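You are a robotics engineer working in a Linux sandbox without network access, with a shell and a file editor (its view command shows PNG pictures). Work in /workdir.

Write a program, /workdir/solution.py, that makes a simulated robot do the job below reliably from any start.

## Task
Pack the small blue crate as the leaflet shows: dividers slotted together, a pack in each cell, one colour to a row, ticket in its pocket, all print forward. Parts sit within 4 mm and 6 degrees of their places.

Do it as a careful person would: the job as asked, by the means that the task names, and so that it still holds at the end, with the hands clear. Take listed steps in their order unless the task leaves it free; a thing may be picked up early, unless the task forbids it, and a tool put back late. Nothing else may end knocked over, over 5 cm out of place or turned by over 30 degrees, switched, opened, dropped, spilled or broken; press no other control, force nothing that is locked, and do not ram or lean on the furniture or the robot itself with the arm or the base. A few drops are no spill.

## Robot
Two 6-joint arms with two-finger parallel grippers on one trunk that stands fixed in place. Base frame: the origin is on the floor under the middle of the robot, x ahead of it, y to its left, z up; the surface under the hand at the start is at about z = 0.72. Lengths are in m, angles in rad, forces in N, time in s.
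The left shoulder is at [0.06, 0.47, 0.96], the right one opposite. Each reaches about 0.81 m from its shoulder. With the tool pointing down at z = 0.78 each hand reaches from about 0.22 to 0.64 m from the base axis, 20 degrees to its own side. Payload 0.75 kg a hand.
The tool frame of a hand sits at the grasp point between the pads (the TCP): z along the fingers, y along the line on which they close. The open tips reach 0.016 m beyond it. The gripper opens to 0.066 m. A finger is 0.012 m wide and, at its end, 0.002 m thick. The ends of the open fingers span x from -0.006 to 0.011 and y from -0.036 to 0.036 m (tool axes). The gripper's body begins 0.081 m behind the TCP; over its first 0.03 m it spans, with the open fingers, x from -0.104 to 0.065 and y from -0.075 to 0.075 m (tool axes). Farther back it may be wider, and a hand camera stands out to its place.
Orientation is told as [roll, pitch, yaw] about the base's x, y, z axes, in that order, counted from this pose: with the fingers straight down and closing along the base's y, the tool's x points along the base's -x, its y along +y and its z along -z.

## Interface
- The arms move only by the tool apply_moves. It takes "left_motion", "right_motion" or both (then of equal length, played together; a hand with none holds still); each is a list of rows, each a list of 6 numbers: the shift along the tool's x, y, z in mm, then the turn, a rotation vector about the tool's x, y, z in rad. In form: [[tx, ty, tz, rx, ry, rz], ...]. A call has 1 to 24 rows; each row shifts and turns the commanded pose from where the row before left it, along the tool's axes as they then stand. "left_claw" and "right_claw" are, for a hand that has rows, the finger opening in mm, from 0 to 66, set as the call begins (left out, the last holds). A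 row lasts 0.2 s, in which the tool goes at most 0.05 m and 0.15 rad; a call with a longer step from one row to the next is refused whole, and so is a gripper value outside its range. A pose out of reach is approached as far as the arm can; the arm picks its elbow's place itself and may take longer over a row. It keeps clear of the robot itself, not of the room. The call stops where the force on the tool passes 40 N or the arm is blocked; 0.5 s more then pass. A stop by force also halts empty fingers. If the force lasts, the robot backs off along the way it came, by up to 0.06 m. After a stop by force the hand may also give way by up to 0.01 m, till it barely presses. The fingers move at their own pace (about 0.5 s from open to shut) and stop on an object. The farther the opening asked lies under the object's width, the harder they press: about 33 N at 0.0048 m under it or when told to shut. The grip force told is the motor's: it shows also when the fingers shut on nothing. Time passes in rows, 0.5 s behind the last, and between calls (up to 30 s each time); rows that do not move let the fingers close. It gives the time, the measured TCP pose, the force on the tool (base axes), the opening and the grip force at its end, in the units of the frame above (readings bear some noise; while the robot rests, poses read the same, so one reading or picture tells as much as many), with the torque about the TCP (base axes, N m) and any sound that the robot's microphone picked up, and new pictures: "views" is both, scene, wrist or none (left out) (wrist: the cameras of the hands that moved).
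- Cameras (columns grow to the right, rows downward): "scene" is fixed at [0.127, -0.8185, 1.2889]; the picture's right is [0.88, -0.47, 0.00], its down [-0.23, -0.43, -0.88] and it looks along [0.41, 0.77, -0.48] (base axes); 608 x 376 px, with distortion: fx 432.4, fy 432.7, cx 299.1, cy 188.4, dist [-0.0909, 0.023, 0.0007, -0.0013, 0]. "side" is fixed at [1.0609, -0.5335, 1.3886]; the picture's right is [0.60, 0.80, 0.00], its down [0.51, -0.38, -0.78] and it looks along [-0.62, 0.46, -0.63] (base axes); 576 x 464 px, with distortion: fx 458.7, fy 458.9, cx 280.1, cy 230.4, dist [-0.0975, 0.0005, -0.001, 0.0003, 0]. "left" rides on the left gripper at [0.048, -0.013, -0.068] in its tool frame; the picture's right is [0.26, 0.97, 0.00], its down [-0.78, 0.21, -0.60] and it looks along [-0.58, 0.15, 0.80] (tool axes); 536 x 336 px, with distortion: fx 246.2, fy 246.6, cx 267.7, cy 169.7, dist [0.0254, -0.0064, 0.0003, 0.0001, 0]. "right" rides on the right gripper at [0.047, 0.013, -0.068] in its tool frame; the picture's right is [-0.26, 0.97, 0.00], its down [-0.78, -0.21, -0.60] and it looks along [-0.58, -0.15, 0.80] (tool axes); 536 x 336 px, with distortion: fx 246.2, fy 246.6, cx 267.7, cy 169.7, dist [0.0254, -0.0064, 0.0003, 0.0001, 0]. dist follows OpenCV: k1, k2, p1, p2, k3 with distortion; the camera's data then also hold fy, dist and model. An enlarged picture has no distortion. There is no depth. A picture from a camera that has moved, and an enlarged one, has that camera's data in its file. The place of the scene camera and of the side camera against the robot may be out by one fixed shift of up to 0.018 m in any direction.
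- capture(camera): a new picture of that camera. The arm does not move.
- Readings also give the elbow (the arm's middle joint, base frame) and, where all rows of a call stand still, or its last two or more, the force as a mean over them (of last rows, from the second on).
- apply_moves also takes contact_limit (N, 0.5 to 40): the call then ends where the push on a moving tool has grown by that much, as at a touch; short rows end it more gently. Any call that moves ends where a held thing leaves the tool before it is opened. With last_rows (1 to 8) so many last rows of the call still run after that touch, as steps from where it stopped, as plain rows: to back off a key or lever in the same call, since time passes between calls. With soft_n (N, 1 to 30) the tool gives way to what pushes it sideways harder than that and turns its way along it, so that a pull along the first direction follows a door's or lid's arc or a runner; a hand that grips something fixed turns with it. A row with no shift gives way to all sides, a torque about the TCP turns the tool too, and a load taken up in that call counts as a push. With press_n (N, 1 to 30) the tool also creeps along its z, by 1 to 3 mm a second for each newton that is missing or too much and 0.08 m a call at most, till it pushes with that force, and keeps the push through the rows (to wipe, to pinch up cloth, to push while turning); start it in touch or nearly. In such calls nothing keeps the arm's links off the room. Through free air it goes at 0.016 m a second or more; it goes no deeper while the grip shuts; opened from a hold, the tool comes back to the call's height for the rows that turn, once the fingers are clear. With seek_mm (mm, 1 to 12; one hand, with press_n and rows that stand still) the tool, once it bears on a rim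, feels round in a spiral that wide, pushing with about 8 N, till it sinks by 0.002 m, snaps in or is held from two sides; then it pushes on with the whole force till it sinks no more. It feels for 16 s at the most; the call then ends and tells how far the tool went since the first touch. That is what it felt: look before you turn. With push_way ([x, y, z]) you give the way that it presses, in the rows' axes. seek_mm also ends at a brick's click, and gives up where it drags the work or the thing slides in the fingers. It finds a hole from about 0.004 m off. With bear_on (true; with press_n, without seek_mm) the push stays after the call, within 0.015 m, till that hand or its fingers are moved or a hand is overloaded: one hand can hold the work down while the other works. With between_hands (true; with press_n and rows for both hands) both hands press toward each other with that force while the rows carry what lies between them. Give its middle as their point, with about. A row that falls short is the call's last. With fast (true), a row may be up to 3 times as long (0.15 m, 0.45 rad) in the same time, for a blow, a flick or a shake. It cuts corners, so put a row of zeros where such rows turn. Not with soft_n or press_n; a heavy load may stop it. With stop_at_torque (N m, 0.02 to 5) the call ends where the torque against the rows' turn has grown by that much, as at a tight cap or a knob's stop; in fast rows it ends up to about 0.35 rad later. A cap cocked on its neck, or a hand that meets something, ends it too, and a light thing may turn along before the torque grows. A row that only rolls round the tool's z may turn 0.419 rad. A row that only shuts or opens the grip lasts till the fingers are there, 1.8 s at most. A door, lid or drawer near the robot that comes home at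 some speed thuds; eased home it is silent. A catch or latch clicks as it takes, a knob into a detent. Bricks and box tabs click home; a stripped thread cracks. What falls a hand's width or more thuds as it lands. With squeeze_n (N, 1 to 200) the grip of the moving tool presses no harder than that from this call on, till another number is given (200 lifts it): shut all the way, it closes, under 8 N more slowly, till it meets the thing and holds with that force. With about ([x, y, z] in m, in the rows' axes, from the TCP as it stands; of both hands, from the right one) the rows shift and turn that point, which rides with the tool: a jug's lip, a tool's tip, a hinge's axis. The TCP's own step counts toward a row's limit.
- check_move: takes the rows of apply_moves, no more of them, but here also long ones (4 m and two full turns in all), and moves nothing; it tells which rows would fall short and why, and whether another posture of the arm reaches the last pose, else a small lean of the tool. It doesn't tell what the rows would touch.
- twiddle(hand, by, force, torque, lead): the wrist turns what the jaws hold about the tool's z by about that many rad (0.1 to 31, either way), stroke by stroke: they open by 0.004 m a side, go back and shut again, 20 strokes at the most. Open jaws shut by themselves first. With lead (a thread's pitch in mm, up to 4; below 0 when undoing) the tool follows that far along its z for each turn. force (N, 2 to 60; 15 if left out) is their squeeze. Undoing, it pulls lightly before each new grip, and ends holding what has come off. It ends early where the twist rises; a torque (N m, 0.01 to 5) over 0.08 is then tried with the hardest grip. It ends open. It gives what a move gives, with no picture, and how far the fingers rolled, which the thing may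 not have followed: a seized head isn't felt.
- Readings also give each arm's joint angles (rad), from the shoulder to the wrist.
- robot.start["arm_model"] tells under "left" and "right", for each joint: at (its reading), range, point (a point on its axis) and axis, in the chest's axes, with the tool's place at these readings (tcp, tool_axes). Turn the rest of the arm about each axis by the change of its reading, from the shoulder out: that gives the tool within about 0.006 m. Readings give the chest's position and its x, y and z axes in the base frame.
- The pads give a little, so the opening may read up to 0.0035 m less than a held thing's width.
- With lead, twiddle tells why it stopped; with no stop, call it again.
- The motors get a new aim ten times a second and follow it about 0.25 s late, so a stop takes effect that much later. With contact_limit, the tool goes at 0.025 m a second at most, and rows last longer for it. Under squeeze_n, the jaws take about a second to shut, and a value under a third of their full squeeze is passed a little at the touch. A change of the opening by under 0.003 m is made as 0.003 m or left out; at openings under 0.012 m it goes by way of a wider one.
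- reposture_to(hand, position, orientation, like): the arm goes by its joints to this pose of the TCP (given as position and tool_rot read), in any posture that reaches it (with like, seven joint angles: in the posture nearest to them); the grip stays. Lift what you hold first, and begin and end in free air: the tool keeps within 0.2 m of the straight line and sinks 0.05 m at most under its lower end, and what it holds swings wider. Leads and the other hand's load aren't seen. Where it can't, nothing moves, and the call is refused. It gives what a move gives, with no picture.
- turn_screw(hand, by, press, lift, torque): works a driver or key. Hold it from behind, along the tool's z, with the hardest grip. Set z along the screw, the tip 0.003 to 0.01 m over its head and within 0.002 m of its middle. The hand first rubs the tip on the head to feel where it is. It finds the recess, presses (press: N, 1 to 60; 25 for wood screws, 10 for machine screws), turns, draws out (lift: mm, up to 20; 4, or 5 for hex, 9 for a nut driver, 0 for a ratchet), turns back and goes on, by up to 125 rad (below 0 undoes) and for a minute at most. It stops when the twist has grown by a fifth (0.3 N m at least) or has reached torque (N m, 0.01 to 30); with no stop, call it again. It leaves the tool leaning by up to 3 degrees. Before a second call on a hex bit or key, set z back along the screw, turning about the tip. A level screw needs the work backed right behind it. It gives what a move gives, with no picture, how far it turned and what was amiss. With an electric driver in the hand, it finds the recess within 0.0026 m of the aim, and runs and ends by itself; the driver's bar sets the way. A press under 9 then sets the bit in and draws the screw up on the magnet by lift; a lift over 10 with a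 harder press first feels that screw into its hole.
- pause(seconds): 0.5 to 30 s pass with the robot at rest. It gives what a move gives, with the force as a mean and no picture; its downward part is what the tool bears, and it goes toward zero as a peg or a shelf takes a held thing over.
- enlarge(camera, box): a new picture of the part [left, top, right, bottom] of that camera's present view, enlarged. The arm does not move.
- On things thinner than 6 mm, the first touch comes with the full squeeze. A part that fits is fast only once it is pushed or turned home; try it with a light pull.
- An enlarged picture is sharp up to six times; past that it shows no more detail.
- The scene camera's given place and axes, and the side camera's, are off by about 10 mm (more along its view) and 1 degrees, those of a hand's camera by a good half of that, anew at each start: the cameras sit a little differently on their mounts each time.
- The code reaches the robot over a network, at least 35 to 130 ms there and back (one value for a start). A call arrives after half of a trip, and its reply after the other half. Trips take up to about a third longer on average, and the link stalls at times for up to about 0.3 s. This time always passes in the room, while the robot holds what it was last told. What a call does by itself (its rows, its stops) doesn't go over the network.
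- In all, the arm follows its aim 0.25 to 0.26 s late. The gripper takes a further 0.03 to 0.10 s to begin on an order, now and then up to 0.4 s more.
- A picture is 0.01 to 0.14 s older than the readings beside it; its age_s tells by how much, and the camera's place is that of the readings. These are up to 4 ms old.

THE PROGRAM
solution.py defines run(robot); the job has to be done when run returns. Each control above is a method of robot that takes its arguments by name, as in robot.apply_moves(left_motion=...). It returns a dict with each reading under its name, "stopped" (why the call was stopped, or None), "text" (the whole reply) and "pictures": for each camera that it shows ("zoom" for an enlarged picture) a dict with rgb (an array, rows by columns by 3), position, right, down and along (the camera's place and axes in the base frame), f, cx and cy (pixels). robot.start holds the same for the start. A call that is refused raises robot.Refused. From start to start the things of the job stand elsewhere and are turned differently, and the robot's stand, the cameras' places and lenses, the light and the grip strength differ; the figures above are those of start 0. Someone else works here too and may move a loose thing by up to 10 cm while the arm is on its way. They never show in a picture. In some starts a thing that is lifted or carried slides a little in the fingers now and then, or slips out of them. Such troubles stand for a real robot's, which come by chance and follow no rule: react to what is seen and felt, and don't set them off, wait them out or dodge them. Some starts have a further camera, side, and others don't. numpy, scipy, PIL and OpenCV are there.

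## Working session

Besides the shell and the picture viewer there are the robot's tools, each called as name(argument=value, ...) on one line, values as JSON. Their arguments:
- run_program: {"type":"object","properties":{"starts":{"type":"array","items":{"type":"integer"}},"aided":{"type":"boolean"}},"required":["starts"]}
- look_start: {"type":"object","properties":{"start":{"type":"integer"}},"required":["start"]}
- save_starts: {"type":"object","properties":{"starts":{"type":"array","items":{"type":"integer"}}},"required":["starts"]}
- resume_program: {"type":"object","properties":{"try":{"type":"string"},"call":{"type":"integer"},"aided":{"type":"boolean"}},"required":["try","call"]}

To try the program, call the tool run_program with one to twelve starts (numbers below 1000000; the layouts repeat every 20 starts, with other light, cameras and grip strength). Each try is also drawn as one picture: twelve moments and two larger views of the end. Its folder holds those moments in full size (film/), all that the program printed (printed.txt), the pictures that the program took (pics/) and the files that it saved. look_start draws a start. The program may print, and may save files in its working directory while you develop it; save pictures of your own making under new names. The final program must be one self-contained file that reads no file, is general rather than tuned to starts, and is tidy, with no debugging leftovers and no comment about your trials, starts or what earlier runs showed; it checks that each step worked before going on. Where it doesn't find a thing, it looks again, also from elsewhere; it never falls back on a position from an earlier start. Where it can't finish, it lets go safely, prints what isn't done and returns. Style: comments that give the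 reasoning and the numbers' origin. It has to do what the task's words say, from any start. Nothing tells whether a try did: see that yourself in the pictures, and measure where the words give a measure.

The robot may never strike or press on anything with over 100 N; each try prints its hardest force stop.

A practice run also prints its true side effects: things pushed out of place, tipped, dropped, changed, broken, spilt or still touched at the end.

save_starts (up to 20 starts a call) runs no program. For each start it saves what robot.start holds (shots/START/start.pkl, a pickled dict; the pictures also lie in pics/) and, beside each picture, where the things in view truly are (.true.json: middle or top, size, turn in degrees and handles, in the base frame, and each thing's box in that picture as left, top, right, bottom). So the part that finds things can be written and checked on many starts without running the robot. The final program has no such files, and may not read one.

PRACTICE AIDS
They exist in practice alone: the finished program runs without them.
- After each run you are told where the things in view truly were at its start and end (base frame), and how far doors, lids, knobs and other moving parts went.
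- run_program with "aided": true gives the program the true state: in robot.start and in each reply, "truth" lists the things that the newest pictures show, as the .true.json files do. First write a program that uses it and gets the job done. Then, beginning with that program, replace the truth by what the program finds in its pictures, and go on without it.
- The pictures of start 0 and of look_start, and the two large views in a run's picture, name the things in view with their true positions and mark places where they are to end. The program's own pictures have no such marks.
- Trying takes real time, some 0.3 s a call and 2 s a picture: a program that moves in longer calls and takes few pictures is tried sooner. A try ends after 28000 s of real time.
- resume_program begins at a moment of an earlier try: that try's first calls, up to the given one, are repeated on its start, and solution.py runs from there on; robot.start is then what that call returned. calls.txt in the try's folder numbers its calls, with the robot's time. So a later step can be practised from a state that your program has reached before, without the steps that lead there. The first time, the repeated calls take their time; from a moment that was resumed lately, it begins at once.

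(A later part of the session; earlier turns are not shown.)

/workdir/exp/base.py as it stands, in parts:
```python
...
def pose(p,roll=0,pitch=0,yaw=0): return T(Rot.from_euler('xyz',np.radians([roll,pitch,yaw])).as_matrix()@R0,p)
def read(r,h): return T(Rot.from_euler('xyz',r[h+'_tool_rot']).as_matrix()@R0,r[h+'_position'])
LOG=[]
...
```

View /workdir/v/a.png

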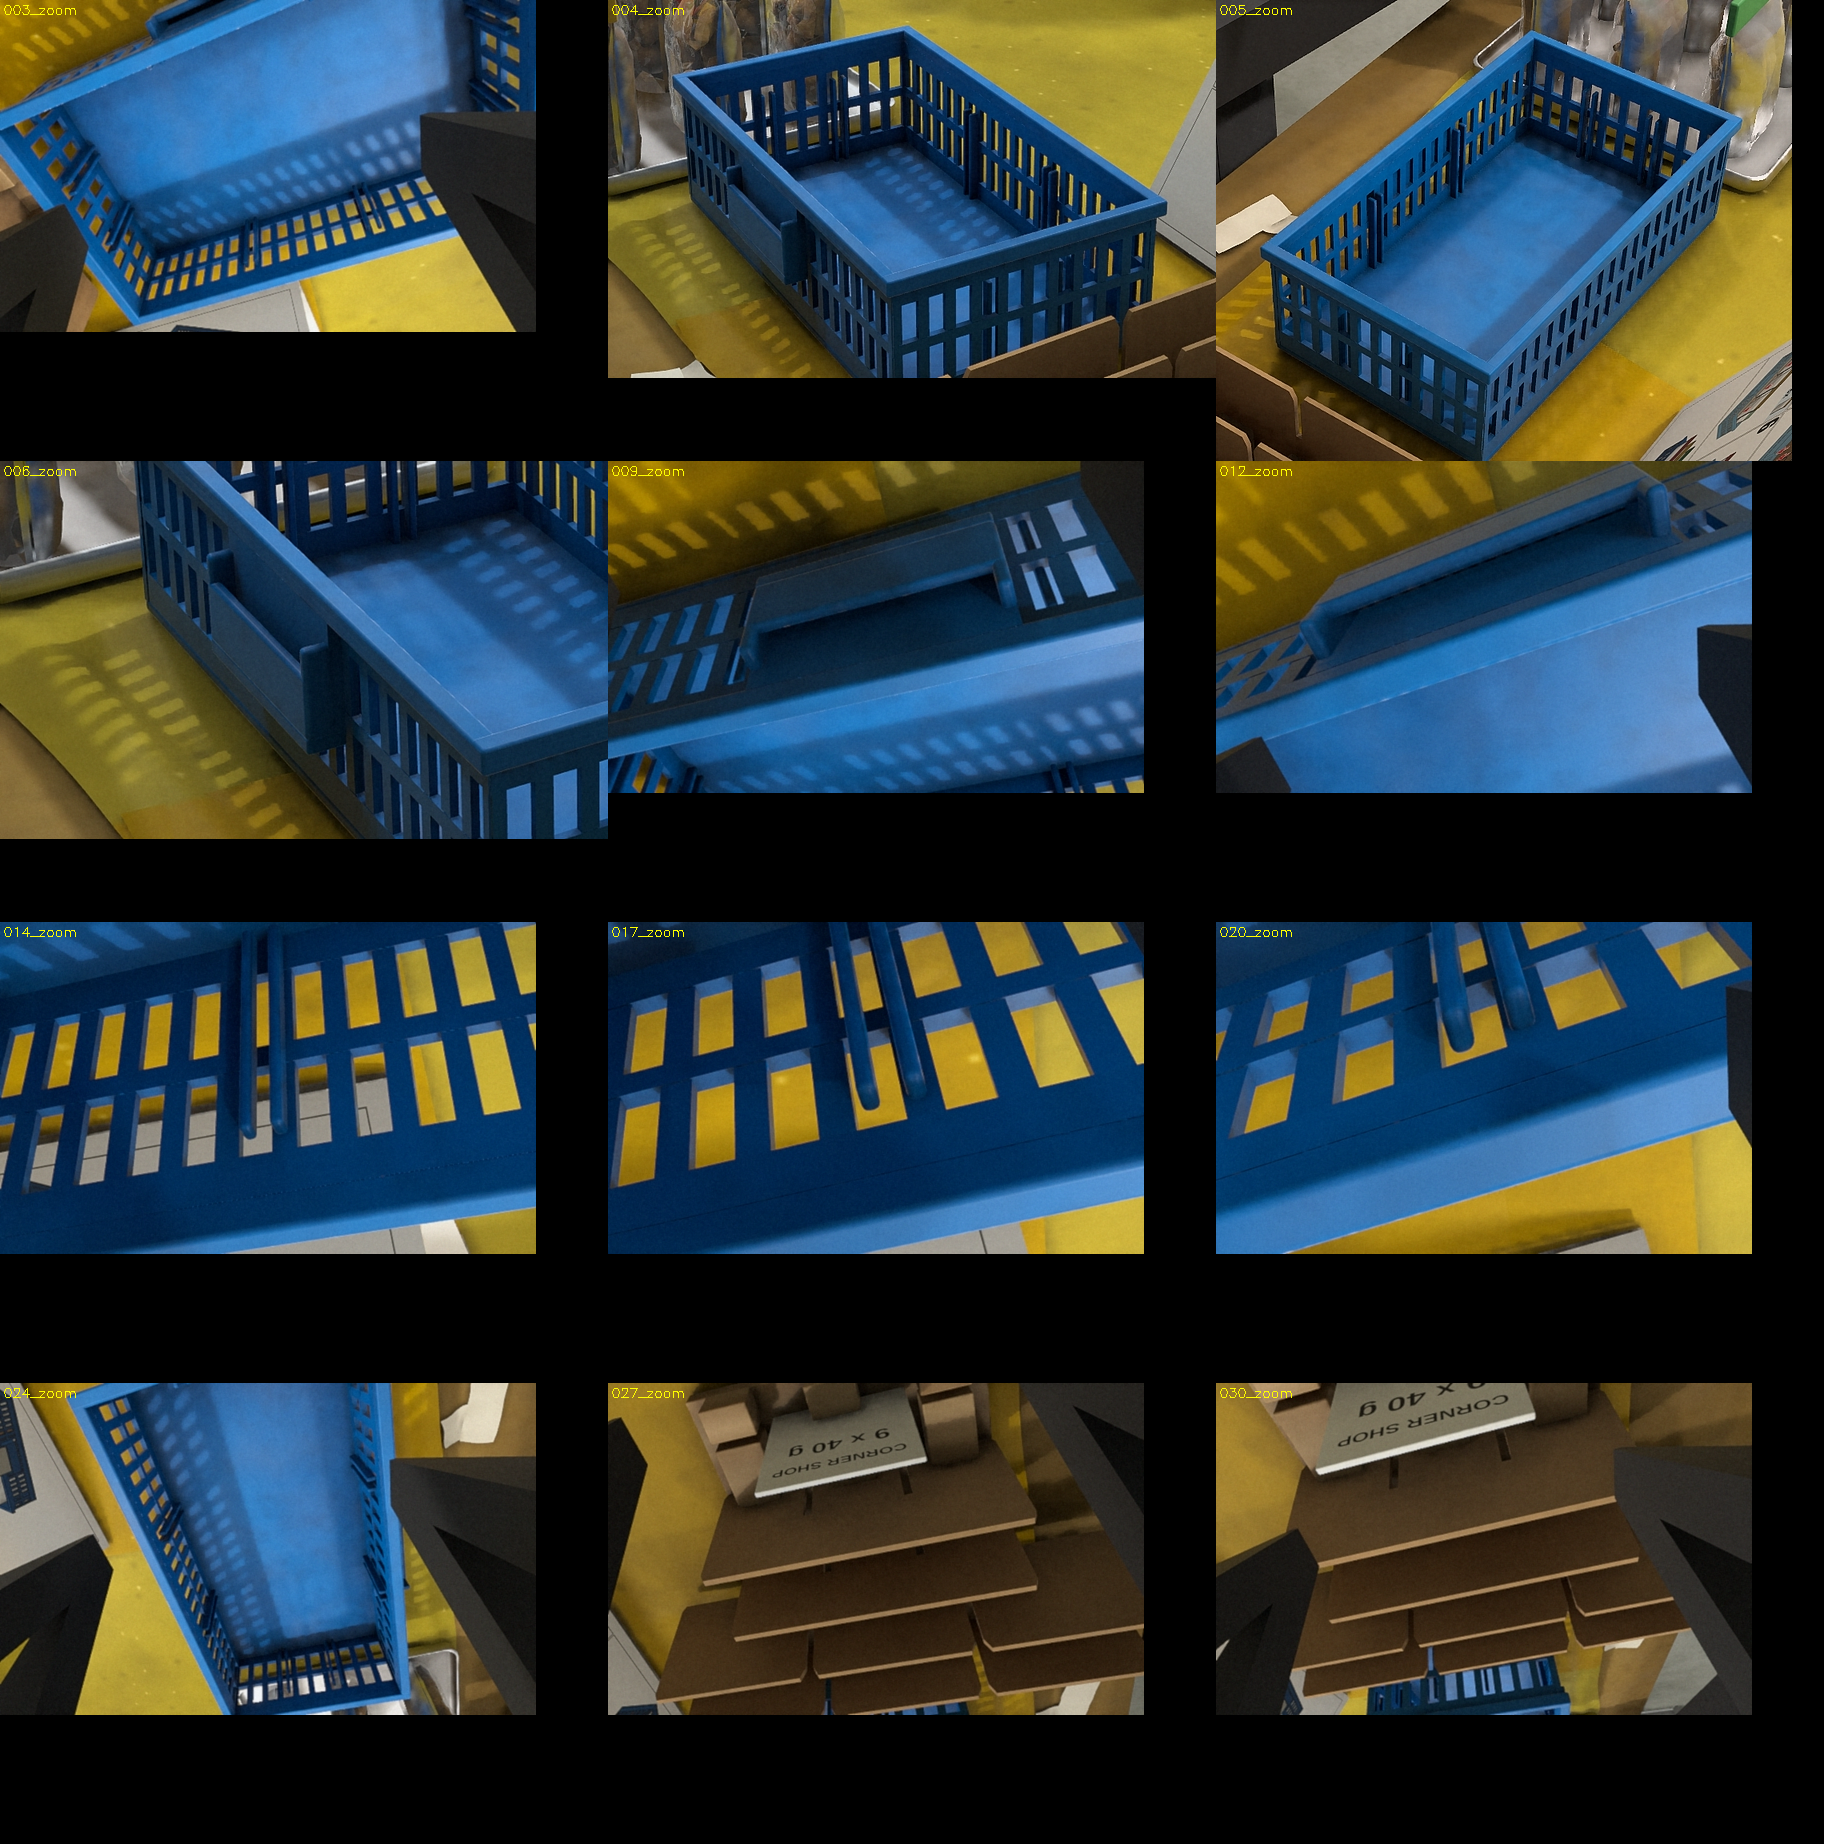

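View /workdir/v/b.png

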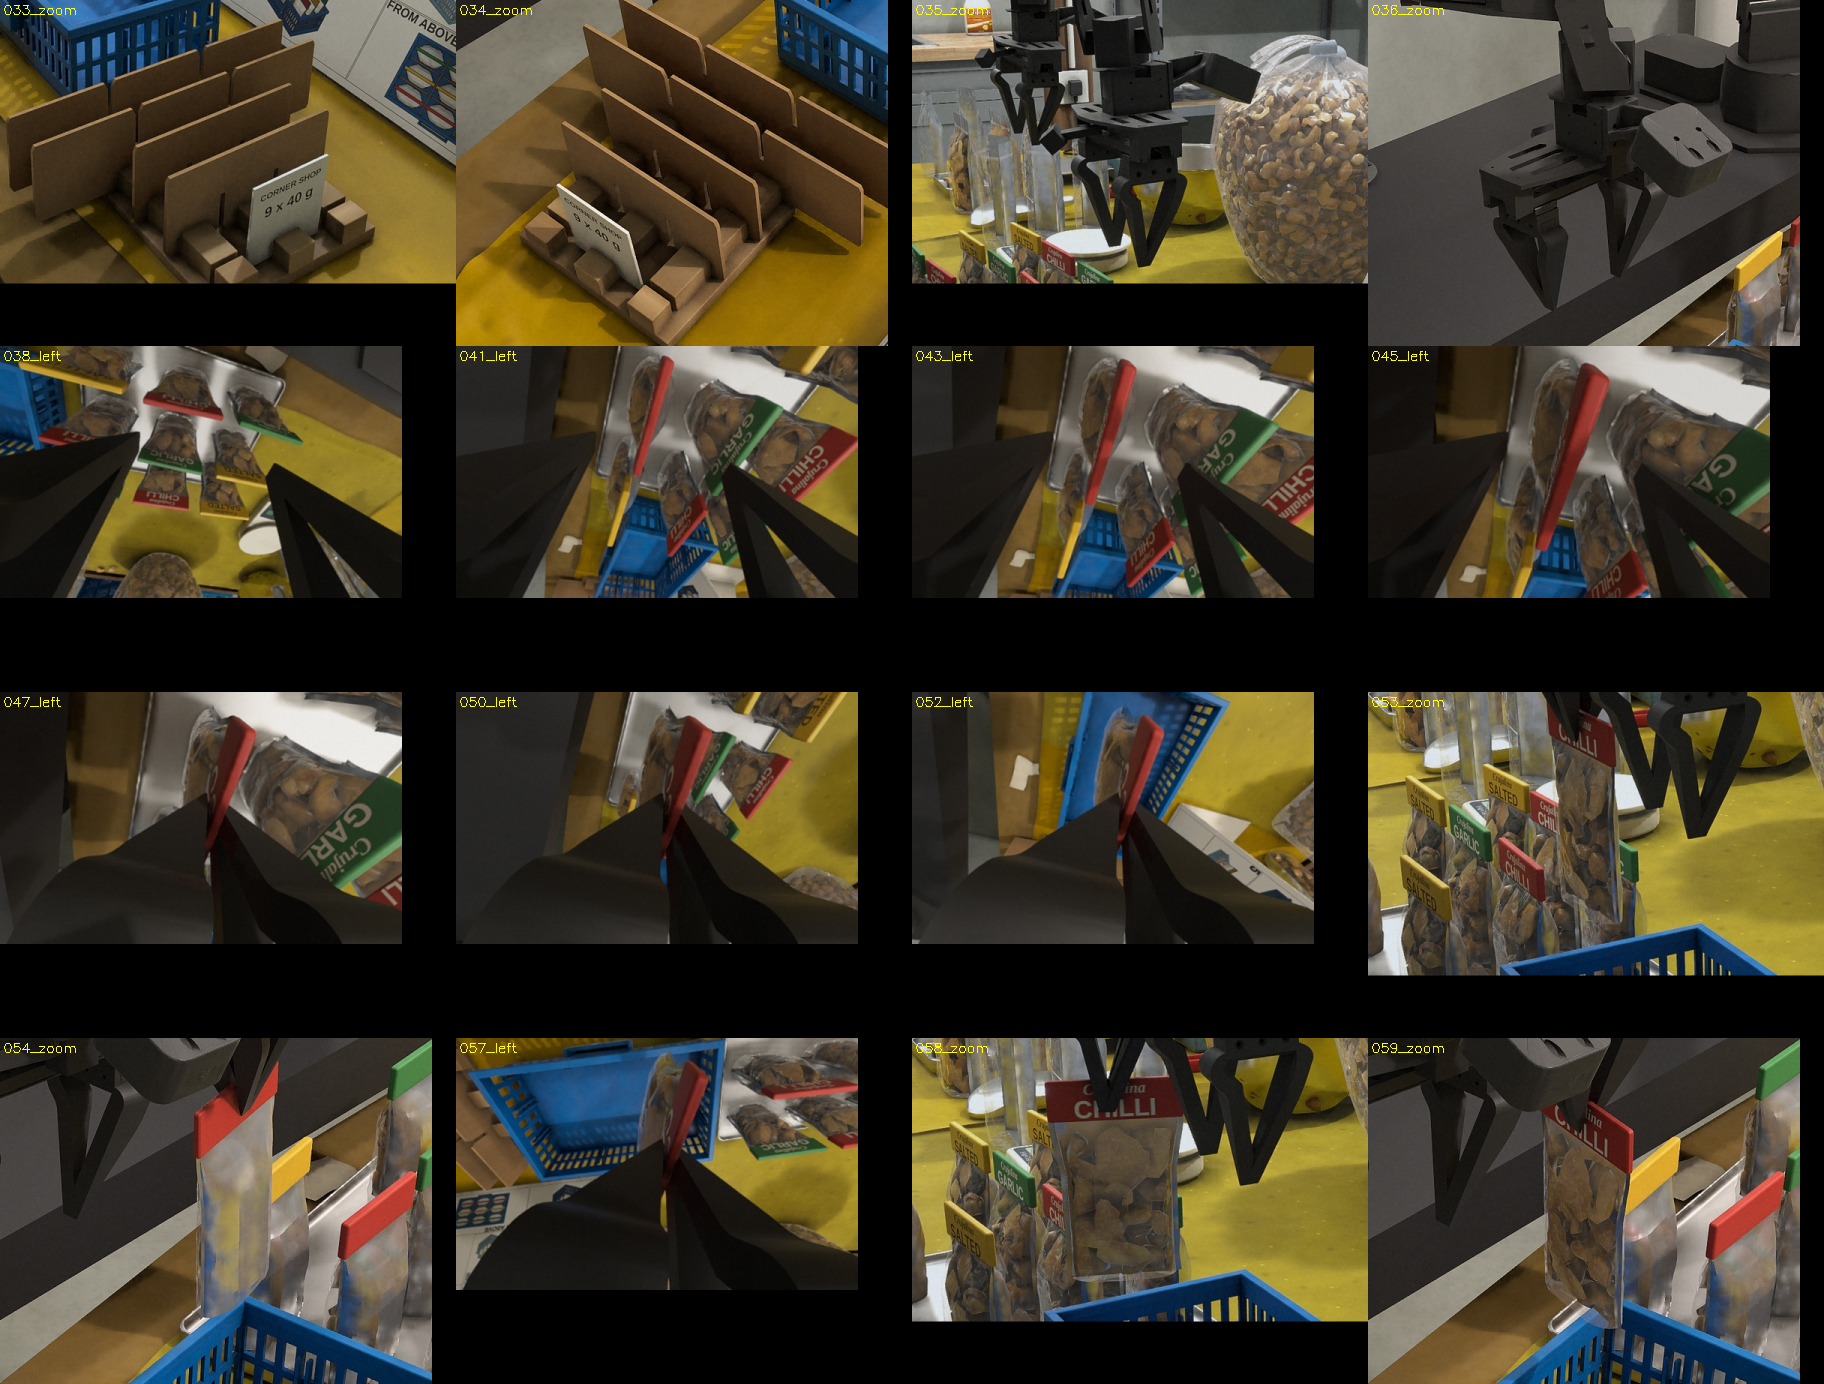

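```bash
cd /workdir && cat > tools/common.py <<'E'
import numpy as np, cv2, pickle, json, glob, sys
from scipy.spatial.transform import Rotation as Rot
from scipy.optimize import least_squares
np.set_printoptions(precision=3,suppress=True,linewidth=170)
R0=np.diag([-1.,1.,-1.])
def T(R,p):
    M=np.eye(4); M[:3,:3]=R; M[:3,3]=p; return M
def rv(v): return Rot.from_rotvec(v).as_matrix()
def lg(R): return Rot.from_matrix(R).as_rotvec()
def ex(x): return T(rv(x[3:6]),x[:3])
def ln(M): return np.r_[M[:3,3],lg(M[:3,:3])]
def sh(M): v=ln(M); return np.round(np.r_[v[:3]*1000,np.degrees(v[3:])],2)
inv=np.linalg.inv
def read(r,h): return T(Rot.from_euler('xyz',r[h+'_tool_rot']).as_matrix()@R0,r[h+'_position'])
def camT(p):
    U,_,V=np.linalg.svd(np.column_stack([p['right'],p['down'],p['along']])); return T(U@V,p['position'])
def loadpic(f):
    p=json.load(open(f[:-4]+'.json')); p['rgb']=cv2.imread(f)[...,::-1].copy(); return p
def proj(p,M,P):
    q=P@M[:3,:3].T+M[:3,3]; x=q[...,0]/q[...,2]; y=q[...,1]/q[...,2]
    if 'dist' in p:
        k1,k2,p1,p2,k3=p['dist']; r=x*x+y*y; s=1+r*(k1+r*(k2+r*k3))
        x,y=x*s+2*p1*x*y+p2*(r+2*x*x),y*s+p1*(r+2*y*y)+2*p2*x*y
    return np.stack([p['cx']+p['f']*x,p['cy']+p.get('fy',p['f'])*y],-1)
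def pnp(p,M,P,uv):
    r=least_squares(lambda x:(proj(p,M@ex(x),P)-uv).ravel(),np.zeros(6)); print('pnp res',np.round(r.fun,1),sh(ex(r.x)))
    return M@ex(r.x)
def rect(p,M,o,a,b,ra,rb,s=4,tick=10):
    A,B=np.meshgrid(np.arange(ra[0],ra[1],1/s),np.arange(rb[1],rb[0],-1/s))
    P=(np.array(o)+A[...,None]*np.array(a)+B[...,None]*np.array(b))/1000
    uv=proj(p,M,P).astype(np.float32)
    im=cv2.remap(p['rgb'],uv[...,0],uv[...,1],cv2.INTER_CUBIC)
    im=(255*(im/255.)**0.7).astype(np.uint8)
    ov=im.copy()
    for t in range(int(np.ceil(ra[0]/tick))*tick,ra[1],tick):
        x=int((t-ra[0])*s); cv2.line(ov,(x,0),(x,im.shape[0]),(255,0,0),1)
    for t in range(int(np.ceil(rb[0]/tick))*tick,rb[1],tick):
        y=int((rb[1]-t)*s); cv2.line(ov,(0,y),(im.shape[1],y),(255,0,0),1)
    im=cv2.addWeighted(im,0.7,ov,0.3,0)
    for t in range(int(np.ceil(ra[0]/tick))*tick,ra[1],tick): cv2.putText(im,str(t),(int((t-ra[0])*s)+1,10),0,0.33,(255,255,255),1)
    for t in range(int(np.ceil(rb[0]/tick))*tick,rb[1],tick): cv2.putText(im,str(t),(0,int((rb[1]-t)*s)-1),0,0.33,(255,255,255),1)
    return im
def stack(ims,f):
    w=max(i.shape[1] for i in ims)
    cv2.imwrite(f,np.vstack([np.pad(i,((0,2),(0,w-i.shape[1]),(0,0))) for i in ims])[...,::-1])
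E
cat > tools/m1.py <<'E'
from common import *
d='runs/005_start14/pics/'
C=T(rv([0,0,np.radians(-85)]),[0.403,-0.053,0.72])@T(np.eye(3),[0,0.0045,0])
P=np.array([[146,-84.5,88],[146,84.5,88],[-146,84.5,88],[-146,-84.5,88]])/1000
p=loadpic(d+'004_zoom.png'); M=pnp(p,inv(camT(p))@C,P,np.array([[282,285],[560,200],[298,26],[63,76]]))
q=loadpic(d+'005_zoom.png'); N=pnp(q,inv(camT(q))@C,P,np.array([[44,246],[275,379],[527,119],[317,30]]))
a=rect(p,M,[0,76.5,0],[1,0,0],[0,0,1],(-155,155),(-5,95))
b=rect(q,N,[0,-76.5,0],[1,0,0],[0,0,1],(-155,155),(-5,95))
c=rect(p,M,[-138,0,0],[0,1,0],[0,0,1],(-90,90),(-5,95))
e=rect(q,N,[141,0,0],[0,1,0],[0,0,1],(-90,90),(-5,95))
stack([a,b,np.hstack([c,e])],'v/a.png')
pickle.dump((M@inv(C)@camT(p),N@inv(C)@camT(q),M,N),open('tools/m1.pkl','wb'))
E
python3 tools/m1.py
```

```text
pnp res [ 0.2 -0.6 -0.1  0.6  0.3 -0.8 -0.3  0.8] [  9.31 -18.82   6.98   0.08   0.1    0.42]
pnp res [ 0.4  0.9 -0.4 -1.   0.9  1.2 -0.9 -1.1] [-6.76 -3.93  2.42 -0.39  0.2  -0.15]
```

View /workdir/v/a.png

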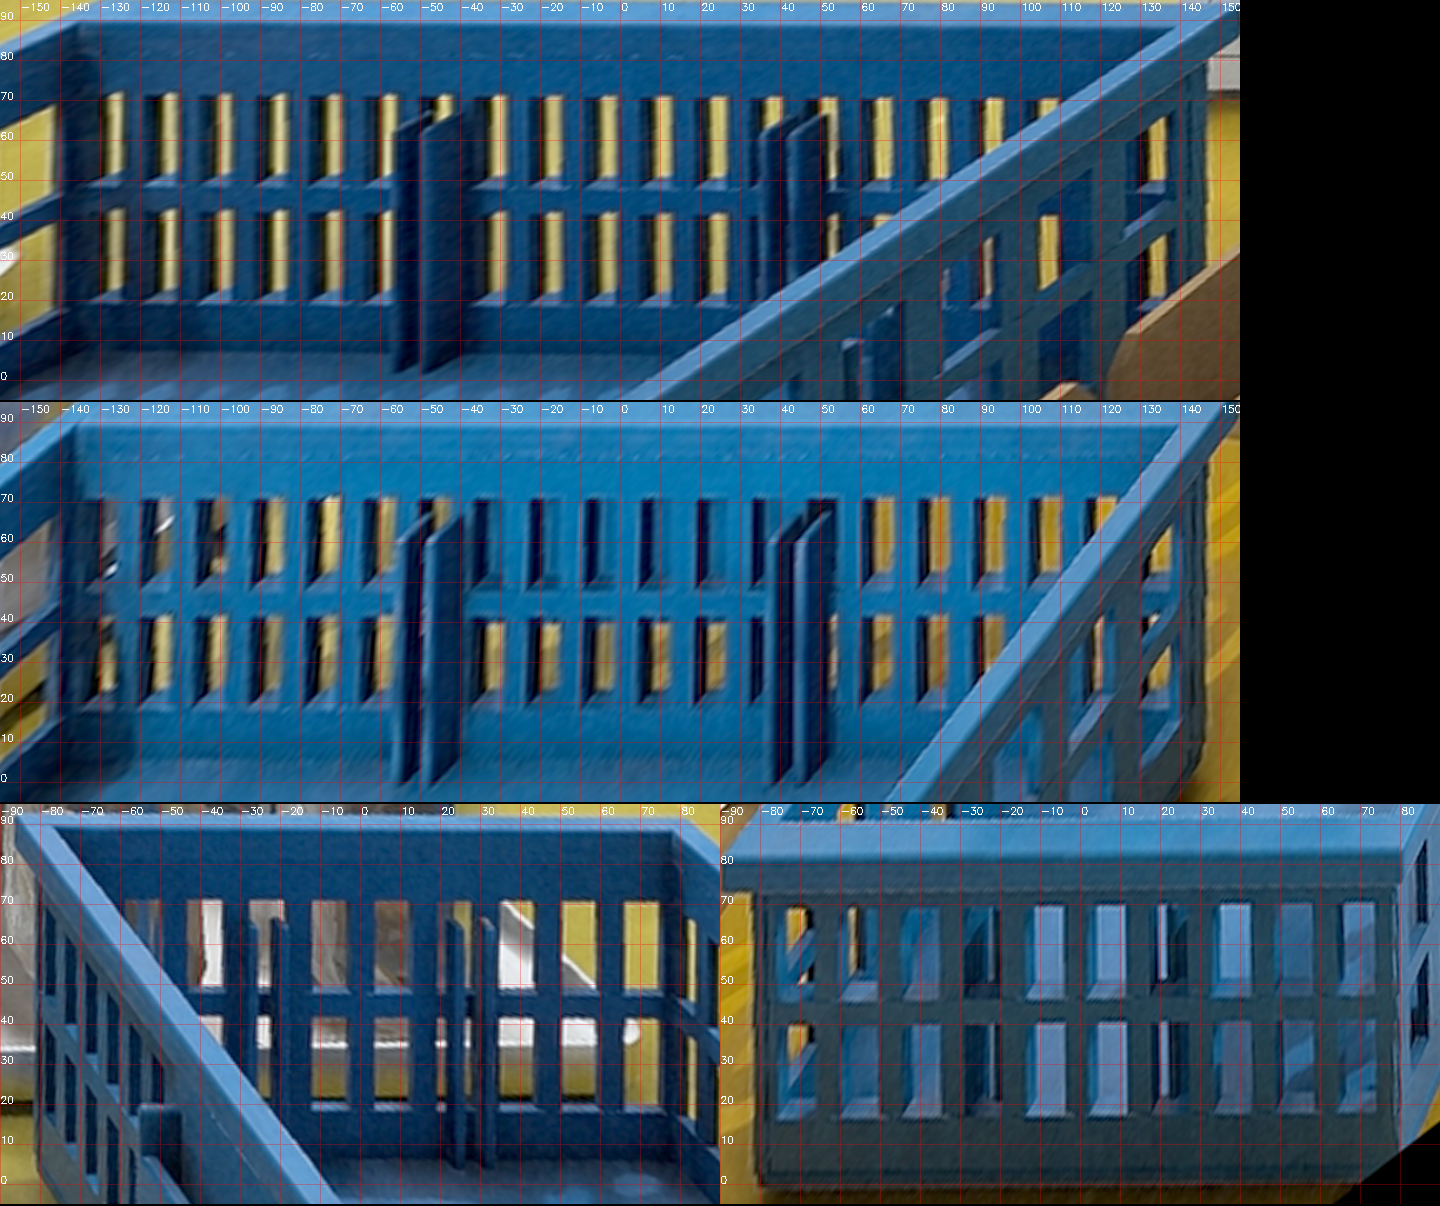

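```bash
cd /workdir && cat > tools/m2.py <<'E'
from common import *
out=[]
for h in ['left','right']:
    acc=np.full((336,536,3),255,np.uint8)
    for s in range(20):
        d=pickle.load(open(f'shots/{s}/start.pkl','rb')); p=d['pictures'][h]
        if s<5: print(h,s,sh(inv(read(d,h))@camT(p)),p['f'],p['fy'],p['cx'],p['cy'],p['dist'])
        im=cv2.GaussianBlur(p['rgb'],(0,0),1).astype(float)
        m=((im.max(2)<75)&(im.max(2)-im.min(2)<18)).astype(np.uint8)
        m=cv2.morphologyEx(m,cv2.MORPH_OPEN,np.ones((5,5)))
        cs,_=cv2.findContours(m,cv2.RETR_EXTERNAL,cv2.CHAIN_APPROX_NONE)
        cs=[c for c in cs if cv2.contourArea(c)>8000]
        if s<8: cv2.drawContours(acc,cs,-1,tuple(map(int,np.random.randint(0,200,3))),1)
    out.append(acc)
stack([np.hstack(out)],'v/a.png')
E
python3 tools/m2.py
```

```text
left 0 [ 47.72 -13.48 -66.52 -31.19 -23.99  72.46] 246.2 246.6 267.7 169.7 [ 0.025 -0.006  0.     0.     0.   ]
left 1 [ 47.14 -13.16 -66.94 -31.3  -23.97  72.37] 246.2 246.6 267.7 169.7 [ 0.025 -0.006  0.     0.     0.   ]
left 2 [ 47.98 -12.26 -66.69 -31.13 -23.92  72.47] 246.2 246.6 267.7 169.7 [ 0.025 -0.006  0.     0.     0.   ]
left 3 [ 46.84 -12.2  -66.63 -31.26 -24.    72.47] 246.2 246.6 267.7 169.7 [ 0.025 -0.006  0.     0.     0.   ]
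left 4 [ 47.87 -13.13 -66.86 -31.27 -24.07  72.43] 246.2 246.6 267.7 169.7 [ 0.025 -0.006  0.     0.     0.   ]
right 0 [ 47.04  13.15 -68.31 -25.63 -33.26 100.79] 246.2 246.6 267.7 169.7 [ 0.025 -0.006  0.     0.     0.   ]
right 1 [ 47.71  13.59 -68.2  -25.85 -33.46 100.74] 246.2 246.6 267.7 169.7 [ 0.025 -0.006  0.     0.     0.   ]
right 2 [ 46.45  11.91 -68.2  -25.55 -33.41 100.79] 246.2 246.6 267.7 169.7 [ 0.025 -0.006  0.     0.     0.   ]
right 3 [ 48.33  12.43 -68.21 -25.68 -33.32 100.84] 246.2 246.6 267.7 169.7 [ 0.025 -0.006  0.     0.     0.   ]
right 4 [ 47.09  13.21 -68.21 -25.79 -33.51 100.84] 246.2 246.6 267.7 169.7 [ 0.025 -0.006  0.     0.     0.   ]
```

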